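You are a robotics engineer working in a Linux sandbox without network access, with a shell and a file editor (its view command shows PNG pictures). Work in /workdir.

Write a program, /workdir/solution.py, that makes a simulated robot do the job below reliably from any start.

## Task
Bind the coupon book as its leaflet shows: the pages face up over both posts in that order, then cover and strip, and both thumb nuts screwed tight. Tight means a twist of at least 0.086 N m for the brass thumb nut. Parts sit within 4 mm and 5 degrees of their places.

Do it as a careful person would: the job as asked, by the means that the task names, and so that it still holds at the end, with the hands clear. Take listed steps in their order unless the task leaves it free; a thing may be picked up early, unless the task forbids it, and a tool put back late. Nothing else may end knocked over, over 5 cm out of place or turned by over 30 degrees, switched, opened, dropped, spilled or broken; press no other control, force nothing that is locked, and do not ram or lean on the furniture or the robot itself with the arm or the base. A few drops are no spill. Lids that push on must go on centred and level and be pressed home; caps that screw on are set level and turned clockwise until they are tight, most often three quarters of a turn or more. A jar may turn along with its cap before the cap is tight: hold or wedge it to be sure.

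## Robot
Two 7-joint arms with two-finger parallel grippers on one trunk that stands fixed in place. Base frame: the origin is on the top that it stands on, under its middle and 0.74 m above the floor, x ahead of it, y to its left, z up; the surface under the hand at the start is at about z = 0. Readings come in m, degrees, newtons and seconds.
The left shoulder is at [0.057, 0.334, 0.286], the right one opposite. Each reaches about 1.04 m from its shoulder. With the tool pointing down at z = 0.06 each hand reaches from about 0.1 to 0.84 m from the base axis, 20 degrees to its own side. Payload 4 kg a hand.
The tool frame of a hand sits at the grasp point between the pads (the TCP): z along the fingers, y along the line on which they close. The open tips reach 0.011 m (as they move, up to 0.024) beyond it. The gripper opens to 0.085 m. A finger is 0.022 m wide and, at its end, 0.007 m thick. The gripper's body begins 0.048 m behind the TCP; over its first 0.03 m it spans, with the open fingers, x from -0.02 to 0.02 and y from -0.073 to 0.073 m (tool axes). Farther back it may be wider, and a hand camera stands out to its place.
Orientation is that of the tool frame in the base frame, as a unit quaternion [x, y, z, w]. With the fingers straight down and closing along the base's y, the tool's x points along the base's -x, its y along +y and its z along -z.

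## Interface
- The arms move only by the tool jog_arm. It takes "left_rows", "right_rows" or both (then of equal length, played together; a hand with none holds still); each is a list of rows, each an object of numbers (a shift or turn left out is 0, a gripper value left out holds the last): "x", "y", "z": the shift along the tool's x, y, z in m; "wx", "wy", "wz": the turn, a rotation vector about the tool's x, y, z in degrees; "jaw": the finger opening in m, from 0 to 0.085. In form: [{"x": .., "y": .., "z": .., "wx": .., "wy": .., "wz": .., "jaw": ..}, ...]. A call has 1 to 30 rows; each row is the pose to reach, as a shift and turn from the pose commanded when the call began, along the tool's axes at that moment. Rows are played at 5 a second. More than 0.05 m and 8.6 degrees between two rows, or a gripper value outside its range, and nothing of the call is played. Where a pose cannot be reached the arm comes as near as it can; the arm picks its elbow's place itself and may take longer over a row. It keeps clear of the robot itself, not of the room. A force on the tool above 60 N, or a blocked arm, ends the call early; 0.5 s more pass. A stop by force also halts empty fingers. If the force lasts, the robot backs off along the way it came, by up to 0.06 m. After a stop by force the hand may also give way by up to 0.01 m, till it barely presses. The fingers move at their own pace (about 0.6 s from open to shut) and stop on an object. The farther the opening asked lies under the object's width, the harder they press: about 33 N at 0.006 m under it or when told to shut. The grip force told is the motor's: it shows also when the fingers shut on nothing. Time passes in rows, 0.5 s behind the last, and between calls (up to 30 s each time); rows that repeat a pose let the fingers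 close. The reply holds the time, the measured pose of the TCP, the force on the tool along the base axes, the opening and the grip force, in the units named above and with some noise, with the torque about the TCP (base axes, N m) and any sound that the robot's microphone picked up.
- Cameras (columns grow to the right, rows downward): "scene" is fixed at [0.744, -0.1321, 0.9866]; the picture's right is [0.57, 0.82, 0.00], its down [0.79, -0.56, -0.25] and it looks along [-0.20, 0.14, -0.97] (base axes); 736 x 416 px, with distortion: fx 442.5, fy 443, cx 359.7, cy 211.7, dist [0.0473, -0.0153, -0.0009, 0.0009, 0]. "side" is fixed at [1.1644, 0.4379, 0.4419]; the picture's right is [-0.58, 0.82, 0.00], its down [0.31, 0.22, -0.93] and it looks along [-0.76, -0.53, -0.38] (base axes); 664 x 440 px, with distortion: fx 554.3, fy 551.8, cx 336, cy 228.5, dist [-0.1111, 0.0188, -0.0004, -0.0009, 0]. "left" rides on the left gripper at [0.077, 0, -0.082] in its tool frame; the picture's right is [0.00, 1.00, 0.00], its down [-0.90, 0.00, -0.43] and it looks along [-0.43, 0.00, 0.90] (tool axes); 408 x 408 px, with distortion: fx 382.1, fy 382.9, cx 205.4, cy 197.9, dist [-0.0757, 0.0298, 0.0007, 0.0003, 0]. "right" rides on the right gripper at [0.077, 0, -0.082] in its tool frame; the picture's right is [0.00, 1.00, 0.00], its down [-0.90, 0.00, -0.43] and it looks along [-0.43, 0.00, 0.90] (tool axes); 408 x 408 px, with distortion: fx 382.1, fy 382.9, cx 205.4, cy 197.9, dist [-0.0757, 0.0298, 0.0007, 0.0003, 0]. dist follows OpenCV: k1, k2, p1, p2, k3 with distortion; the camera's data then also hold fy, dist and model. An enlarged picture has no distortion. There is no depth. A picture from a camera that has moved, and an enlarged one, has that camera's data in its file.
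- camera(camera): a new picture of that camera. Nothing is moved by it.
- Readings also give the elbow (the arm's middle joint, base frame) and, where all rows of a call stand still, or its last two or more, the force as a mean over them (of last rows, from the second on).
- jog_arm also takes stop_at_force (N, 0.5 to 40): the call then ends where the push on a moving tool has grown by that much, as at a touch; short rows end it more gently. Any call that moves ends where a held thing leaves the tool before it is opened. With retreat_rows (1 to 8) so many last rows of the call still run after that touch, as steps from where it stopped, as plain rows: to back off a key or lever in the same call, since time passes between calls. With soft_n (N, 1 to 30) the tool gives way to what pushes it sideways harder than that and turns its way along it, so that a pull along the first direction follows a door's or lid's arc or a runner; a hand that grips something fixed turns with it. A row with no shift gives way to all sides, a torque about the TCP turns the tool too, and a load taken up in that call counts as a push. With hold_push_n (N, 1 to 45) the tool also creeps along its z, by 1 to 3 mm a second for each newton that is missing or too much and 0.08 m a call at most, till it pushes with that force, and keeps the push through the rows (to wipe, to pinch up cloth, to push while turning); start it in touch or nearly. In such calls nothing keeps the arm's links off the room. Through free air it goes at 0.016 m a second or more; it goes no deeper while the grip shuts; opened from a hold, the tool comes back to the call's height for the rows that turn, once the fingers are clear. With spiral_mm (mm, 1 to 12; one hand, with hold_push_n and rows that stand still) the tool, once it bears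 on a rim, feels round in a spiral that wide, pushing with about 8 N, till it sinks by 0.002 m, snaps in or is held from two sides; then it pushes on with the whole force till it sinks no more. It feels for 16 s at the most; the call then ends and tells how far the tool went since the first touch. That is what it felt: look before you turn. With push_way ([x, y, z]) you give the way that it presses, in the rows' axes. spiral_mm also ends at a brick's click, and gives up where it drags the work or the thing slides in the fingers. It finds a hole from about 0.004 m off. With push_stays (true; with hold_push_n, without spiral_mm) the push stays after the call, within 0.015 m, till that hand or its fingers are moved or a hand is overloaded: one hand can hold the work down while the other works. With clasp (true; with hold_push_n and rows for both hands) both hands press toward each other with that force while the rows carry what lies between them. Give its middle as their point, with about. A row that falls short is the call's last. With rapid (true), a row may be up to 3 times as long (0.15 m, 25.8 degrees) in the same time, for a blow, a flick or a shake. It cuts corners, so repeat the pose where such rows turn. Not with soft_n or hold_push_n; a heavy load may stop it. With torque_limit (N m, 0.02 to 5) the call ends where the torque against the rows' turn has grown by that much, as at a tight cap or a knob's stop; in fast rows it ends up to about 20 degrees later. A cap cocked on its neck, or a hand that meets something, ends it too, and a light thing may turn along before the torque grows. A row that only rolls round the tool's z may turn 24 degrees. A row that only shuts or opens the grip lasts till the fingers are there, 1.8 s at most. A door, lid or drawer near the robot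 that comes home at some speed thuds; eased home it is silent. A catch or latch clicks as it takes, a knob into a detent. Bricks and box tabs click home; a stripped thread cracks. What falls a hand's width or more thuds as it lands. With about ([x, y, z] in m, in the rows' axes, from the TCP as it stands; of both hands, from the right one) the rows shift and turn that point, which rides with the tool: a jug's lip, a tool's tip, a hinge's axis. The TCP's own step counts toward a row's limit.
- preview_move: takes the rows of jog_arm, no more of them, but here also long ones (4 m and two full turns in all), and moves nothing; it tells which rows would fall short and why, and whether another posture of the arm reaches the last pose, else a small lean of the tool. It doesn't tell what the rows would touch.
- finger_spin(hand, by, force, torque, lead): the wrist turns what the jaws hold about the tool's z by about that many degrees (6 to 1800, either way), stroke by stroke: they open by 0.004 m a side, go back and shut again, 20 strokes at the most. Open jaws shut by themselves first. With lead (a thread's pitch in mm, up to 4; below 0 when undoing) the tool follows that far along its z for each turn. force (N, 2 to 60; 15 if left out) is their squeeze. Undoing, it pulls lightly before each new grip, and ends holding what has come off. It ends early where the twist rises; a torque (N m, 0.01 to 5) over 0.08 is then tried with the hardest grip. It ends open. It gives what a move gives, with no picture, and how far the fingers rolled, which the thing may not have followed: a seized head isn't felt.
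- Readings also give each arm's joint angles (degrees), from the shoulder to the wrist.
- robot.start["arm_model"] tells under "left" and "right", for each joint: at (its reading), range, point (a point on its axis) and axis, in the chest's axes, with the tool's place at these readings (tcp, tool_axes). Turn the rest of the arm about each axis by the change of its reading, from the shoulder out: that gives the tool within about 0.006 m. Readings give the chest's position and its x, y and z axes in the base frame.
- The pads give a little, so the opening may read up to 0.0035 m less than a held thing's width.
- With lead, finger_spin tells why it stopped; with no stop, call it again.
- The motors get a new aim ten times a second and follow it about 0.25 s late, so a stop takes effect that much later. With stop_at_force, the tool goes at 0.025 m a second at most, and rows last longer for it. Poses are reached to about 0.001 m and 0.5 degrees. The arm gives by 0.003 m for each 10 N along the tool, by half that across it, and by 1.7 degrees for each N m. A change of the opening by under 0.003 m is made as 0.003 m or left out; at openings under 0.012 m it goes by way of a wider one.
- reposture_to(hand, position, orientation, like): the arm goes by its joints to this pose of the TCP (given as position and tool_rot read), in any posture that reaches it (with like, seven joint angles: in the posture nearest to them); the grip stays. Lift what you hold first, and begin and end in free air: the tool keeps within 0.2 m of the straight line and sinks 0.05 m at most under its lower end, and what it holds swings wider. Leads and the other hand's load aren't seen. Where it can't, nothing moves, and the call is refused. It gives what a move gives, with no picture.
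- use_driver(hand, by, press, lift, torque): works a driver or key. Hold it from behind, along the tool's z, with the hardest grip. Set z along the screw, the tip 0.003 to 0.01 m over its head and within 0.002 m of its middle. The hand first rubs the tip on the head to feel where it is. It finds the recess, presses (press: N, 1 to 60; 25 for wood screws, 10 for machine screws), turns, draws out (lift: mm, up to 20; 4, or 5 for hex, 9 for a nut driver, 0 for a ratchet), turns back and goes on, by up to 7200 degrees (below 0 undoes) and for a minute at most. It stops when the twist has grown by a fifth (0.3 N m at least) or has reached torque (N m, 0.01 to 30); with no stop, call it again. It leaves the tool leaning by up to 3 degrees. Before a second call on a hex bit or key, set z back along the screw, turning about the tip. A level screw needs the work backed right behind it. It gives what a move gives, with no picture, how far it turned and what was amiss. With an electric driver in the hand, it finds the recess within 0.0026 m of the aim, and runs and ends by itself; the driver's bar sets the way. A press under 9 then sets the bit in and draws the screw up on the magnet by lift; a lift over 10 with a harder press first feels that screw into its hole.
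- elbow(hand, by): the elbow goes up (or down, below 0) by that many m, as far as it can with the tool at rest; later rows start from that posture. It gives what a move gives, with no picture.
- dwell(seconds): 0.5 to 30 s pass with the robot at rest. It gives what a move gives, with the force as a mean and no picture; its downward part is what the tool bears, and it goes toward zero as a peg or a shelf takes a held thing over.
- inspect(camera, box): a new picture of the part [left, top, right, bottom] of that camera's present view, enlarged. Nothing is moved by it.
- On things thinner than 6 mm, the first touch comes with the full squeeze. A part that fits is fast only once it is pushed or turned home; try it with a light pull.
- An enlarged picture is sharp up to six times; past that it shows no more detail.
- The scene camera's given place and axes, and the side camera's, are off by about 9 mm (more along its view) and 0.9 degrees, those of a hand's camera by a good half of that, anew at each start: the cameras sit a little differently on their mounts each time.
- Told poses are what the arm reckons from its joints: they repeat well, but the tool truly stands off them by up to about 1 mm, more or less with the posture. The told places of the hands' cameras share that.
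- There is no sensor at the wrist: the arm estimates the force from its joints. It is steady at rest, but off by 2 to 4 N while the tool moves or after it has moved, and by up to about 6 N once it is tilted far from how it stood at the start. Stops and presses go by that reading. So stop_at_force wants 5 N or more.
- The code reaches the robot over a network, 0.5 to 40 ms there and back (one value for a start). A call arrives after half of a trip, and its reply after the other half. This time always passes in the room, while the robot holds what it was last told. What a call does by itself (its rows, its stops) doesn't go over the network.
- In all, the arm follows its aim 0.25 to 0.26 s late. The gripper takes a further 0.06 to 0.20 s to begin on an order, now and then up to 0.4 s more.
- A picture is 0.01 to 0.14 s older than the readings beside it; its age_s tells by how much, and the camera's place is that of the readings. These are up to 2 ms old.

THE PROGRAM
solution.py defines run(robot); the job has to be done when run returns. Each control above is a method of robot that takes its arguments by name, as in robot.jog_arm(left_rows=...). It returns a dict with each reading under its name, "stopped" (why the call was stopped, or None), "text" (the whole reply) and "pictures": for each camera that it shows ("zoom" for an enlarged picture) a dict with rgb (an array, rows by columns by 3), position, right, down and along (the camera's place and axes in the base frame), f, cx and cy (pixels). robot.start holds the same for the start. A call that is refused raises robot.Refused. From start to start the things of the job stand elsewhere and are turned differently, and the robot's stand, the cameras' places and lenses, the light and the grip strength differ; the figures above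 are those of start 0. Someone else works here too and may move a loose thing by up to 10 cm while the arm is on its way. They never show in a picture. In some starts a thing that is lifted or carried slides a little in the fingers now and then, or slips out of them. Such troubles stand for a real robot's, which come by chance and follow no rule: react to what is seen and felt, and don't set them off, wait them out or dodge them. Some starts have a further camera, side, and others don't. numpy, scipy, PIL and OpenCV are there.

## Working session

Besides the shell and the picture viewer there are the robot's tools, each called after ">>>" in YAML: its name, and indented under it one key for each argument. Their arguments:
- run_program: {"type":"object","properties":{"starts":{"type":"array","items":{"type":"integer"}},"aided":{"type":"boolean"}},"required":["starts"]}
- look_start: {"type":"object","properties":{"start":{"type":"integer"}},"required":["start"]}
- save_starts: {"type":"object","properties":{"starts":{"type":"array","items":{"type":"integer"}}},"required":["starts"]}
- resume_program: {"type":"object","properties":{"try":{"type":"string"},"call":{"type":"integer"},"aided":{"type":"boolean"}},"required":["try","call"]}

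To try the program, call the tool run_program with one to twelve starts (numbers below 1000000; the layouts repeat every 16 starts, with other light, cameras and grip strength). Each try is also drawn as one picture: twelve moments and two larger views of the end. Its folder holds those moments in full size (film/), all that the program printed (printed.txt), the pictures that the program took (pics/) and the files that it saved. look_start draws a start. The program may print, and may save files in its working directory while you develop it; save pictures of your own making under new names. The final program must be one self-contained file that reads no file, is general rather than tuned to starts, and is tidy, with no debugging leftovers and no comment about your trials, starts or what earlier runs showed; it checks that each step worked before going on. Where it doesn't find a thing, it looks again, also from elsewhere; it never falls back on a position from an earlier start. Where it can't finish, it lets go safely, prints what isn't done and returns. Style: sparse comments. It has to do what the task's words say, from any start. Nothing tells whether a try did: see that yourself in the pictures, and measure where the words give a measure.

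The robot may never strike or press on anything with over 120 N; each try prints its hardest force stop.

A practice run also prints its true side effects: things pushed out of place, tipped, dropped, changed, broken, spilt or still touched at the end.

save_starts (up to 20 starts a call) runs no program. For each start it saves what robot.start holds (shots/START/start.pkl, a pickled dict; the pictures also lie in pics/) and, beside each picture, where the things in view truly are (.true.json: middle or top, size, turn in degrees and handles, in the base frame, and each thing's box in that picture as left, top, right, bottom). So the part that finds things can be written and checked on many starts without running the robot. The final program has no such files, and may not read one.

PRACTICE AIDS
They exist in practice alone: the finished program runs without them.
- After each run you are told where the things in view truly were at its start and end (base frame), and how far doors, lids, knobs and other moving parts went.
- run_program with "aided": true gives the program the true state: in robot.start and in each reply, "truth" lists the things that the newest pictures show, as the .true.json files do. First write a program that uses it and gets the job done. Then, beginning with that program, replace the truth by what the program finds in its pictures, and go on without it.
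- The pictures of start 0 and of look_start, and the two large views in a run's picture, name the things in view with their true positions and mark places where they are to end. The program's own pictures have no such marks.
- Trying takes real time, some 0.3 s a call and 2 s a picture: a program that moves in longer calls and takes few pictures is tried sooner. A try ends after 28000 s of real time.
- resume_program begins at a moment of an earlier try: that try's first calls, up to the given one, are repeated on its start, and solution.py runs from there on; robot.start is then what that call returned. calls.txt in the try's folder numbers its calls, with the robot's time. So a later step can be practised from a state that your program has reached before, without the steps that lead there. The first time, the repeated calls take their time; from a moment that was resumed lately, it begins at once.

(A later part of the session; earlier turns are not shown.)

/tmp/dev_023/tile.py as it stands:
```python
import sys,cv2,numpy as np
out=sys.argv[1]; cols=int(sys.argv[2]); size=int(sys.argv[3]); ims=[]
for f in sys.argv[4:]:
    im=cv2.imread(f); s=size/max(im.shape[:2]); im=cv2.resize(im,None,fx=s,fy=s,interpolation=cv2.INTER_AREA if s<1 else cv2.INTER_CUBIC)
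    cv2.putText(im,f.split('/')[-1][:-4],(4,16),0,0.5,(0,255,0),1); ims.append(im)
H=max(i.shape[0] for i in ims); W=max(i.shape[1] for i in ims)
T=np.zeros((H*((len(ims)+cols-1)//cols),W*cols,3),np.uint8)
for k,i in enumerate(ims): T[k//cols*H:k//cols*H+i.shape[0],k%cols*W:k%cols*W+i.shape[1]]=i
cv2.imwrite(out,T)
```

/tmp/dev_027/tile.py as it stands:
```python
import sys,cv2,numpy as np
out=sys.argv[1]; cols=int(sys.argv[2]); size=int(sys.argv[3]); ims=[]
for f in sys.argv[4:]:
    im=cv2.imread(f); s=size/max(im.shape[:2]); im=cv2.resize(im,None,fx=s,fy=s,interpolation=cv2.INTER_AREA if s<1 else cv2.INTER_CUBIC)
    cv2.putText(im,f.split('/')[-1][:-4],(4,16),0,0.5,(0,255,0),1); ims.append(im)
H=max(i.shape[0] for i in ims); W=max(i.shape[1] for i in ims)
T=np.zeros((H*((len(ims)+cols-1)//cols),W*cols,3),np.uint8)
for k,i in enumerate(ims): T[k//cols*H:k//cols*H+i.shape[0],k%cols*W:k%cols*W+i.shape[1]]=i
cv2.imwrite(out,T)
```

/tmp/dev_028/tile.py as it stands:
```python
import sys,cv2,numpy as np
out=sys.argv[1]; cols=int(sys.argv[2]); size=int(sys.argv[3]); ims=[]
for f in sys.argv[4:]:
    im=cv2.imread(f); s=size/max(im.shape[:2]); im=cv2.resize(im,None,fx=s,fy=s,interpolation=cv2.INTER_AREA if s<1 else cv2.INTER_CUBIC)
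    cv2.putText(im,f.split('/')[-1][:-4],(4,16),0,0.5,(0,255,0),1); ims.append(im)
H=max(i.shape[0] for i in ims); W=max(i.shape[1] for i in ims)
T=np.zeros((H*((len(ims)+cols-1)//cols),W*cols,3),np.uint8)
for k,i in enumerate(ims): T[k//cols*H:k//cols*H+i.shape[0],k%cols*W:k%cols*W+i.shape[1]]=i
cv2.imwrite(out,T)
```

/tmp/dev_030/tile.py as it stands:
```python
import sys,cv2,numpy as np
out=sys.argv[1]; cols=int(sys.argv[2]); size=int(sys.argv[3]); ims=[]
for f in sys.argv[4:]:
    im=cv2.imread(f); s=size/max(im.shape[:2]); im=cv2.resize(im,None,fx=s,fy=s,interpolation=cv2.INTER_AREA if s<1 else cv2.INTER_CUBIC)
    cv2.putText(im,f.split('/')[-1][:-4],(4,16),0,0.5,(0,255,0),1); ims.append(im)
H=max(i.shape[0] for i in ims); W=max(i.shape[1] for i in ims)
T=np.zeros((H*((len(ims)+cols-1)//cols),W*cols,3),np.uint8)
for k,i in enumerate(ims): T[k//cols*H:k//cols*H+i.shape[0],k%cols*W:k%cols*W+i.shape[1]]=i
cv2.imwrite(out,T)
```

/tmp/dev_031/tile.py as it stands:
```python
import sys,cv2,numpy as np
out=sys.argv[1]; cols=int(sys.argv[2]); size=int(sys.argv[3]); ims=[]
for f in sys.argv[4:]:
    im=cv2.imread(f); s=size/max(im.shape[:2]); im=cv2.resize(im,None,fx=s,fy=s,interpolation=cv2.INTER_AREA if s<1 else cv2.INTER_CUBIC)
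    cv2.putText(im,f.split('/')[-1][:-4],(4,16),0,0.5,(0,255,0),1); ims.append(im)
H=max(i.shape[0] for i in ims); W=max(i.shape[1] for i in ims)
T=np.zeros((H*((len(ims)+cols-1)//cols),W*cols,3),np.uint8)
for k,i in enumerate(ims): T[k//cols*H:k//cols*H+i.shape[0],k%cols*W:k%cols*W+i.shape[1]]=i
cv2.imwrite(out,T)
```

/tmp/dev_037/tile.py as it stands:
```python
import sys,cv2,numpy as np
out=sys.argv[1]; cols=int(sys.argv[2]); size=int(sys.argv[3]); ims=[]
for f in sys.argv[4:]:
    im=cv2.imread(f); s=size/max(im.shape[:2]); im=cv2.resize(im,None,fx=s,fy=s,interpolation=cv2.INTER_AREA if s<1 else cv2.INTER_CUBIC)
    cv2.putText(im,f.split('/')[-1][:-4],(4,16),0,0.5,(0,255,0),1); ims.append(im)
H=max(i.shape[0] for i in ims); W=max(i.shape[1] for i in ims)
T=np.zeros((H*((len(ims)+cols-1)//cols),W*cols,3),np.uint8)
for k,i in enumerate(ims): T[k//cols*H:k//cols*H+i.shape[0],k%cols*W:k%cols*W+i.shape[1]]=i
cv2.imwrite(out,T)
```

View /tmp/seq_790004.png

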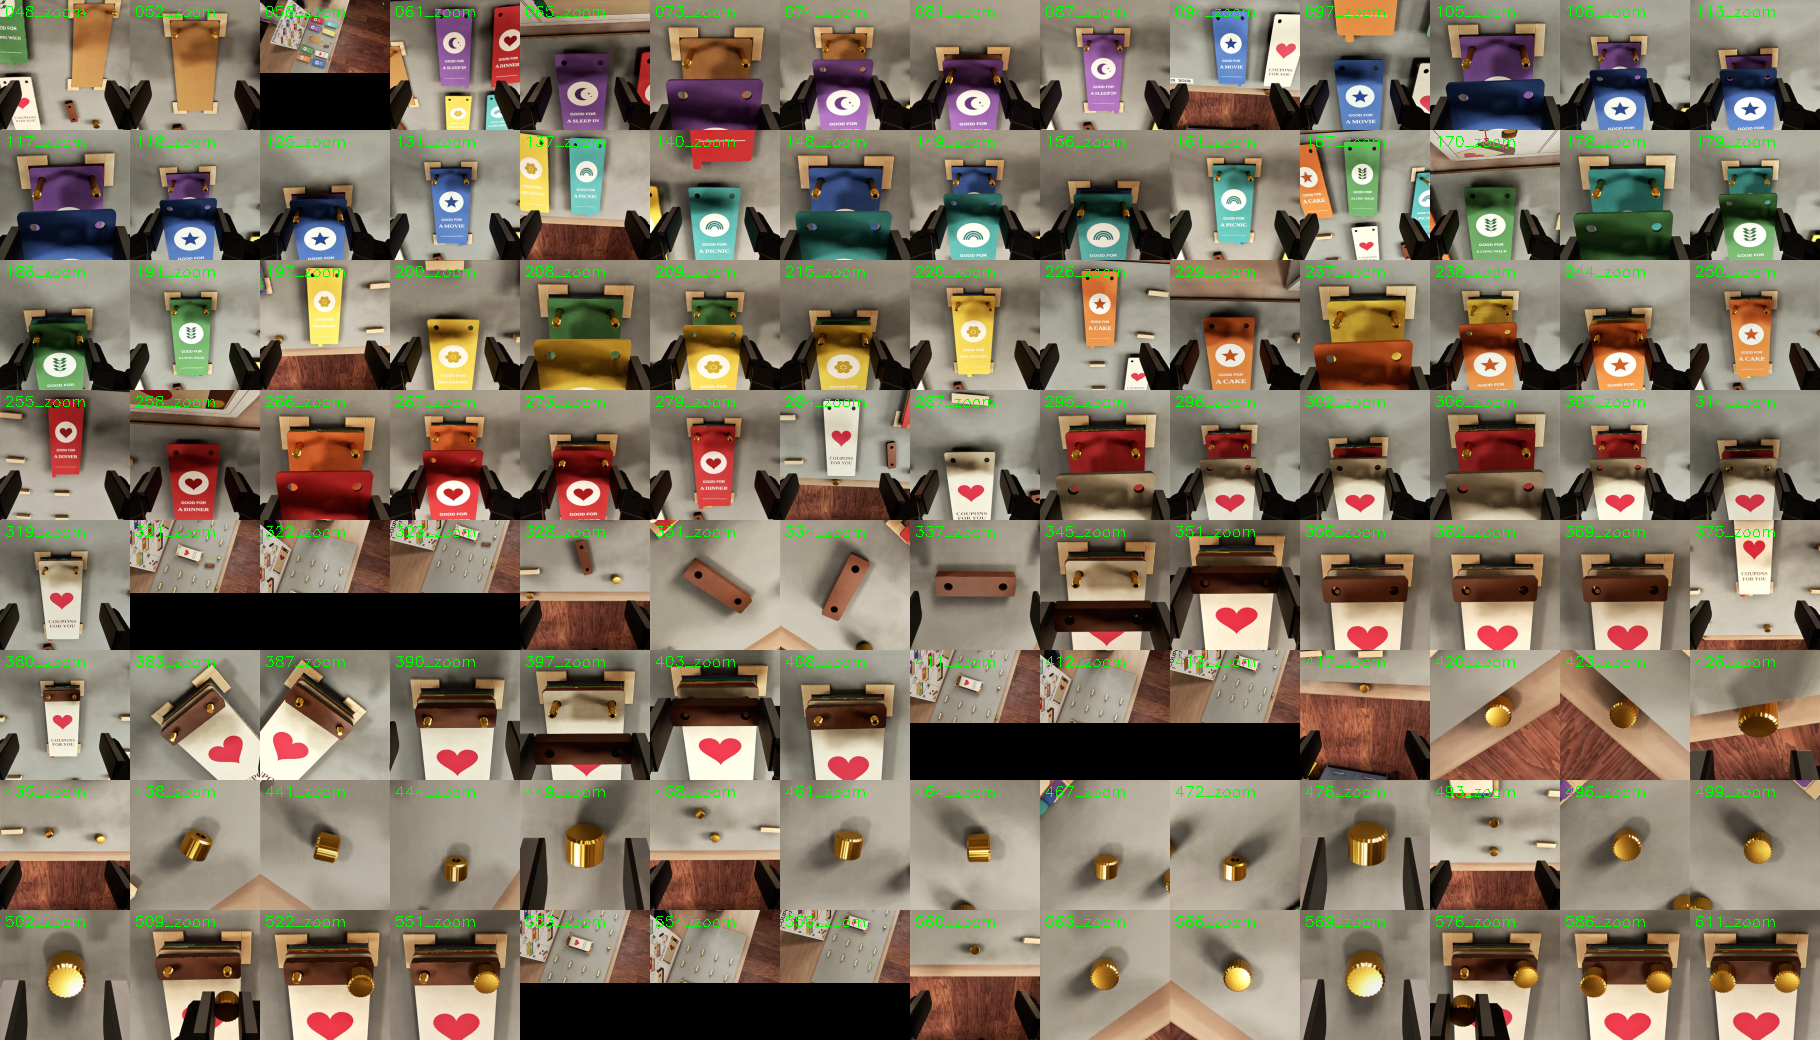

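View /tmp/seq_780002.png

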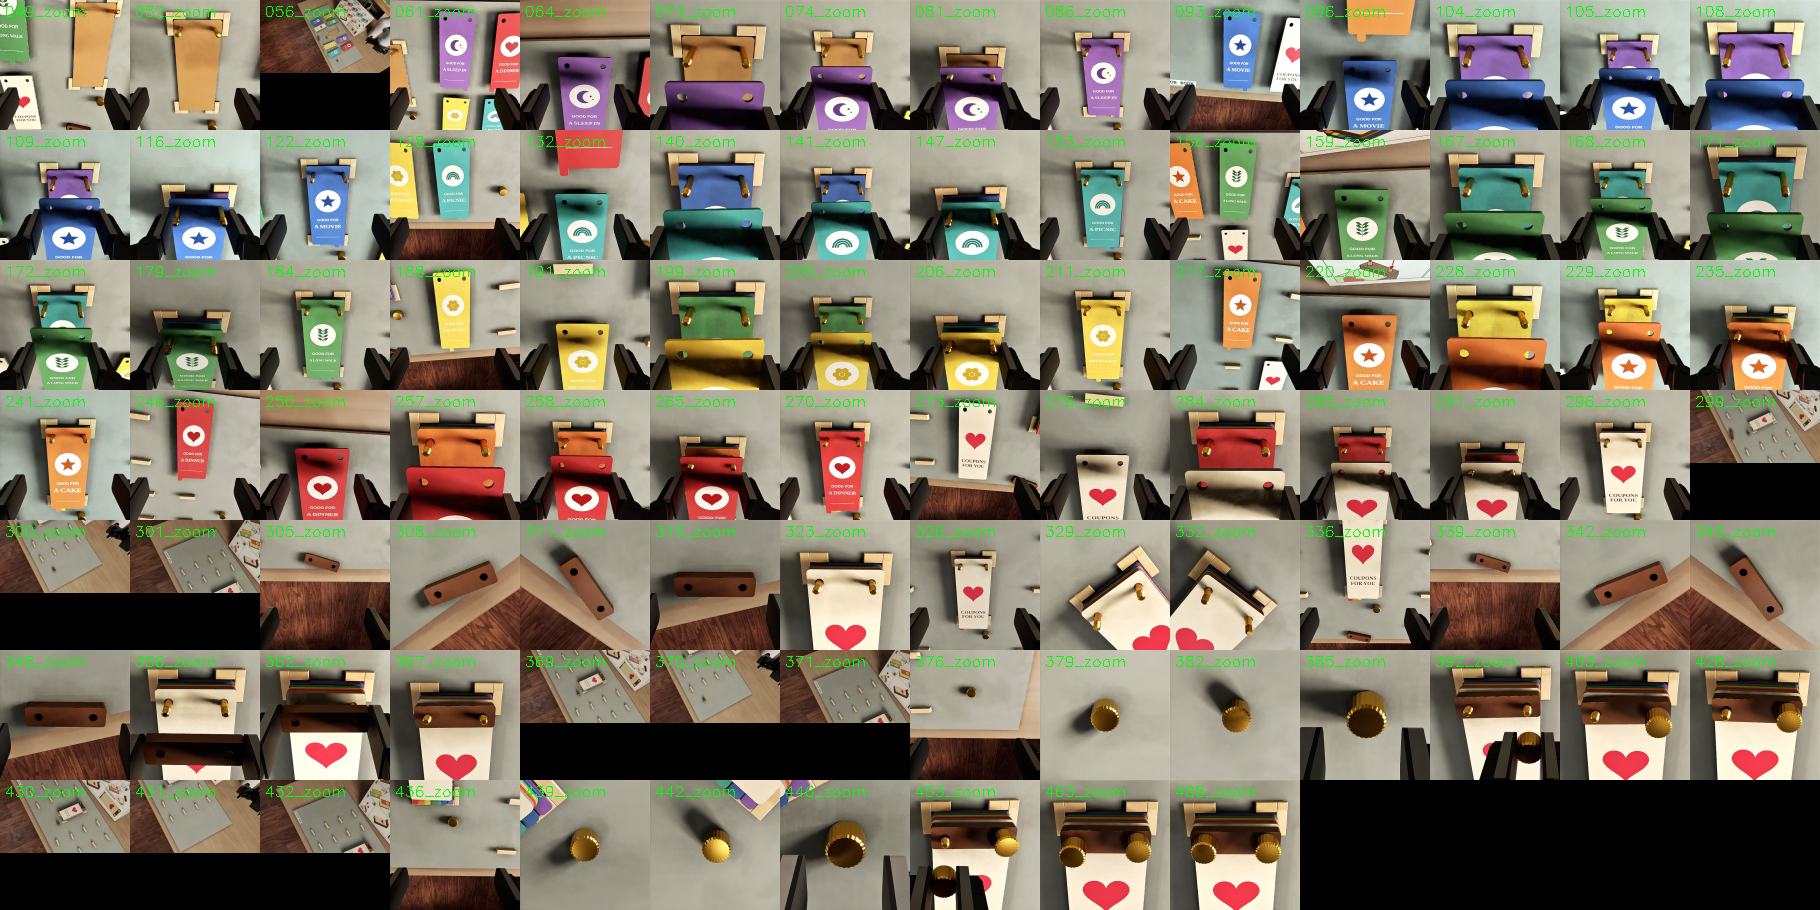

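View /tmp/seq_760015.png

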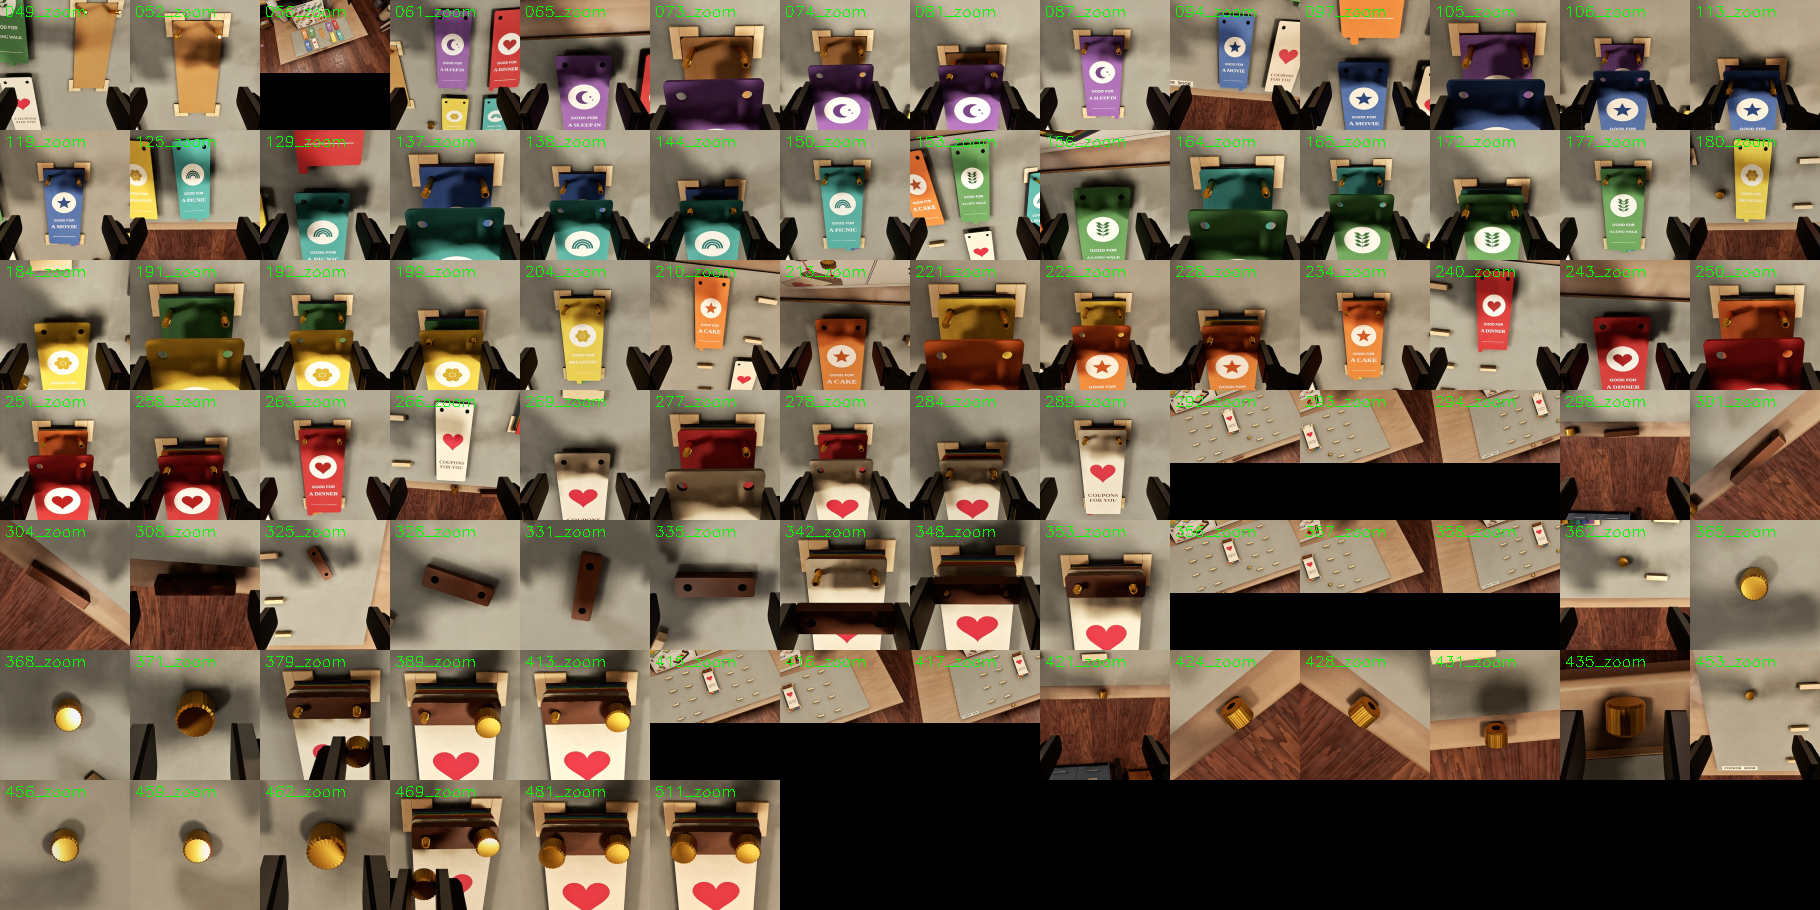

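```bash
cd /workdir; for s in 710001 720003 730009 740011 750013 770000 810006 820008 830014; do python3 dev/tile.py /tmp/seq_$s.png 16 105 $(ls runs/038_start$s/pics/*.png | tail -n +16); done; python3 - <<'E'
import cv2,numpy as np
def st(names,out):
    ims=[cv2.imread(f'/tmp/seq_{n}.png') for n in names]
    cv2.imwrite(out,np.vstack([np.vstack([i,np.full((8,i.shape[1],3),255,np.uint8)]) for i in ims]))
st([710001,770000],'/tmp/a.png'); st([810006,820008],'/tmp/b.png'); st([830014,730009],'/tmp/c.png'); st([720003,740011,750013],'/tmp/d.png')
E
```

```text
(no output)
```

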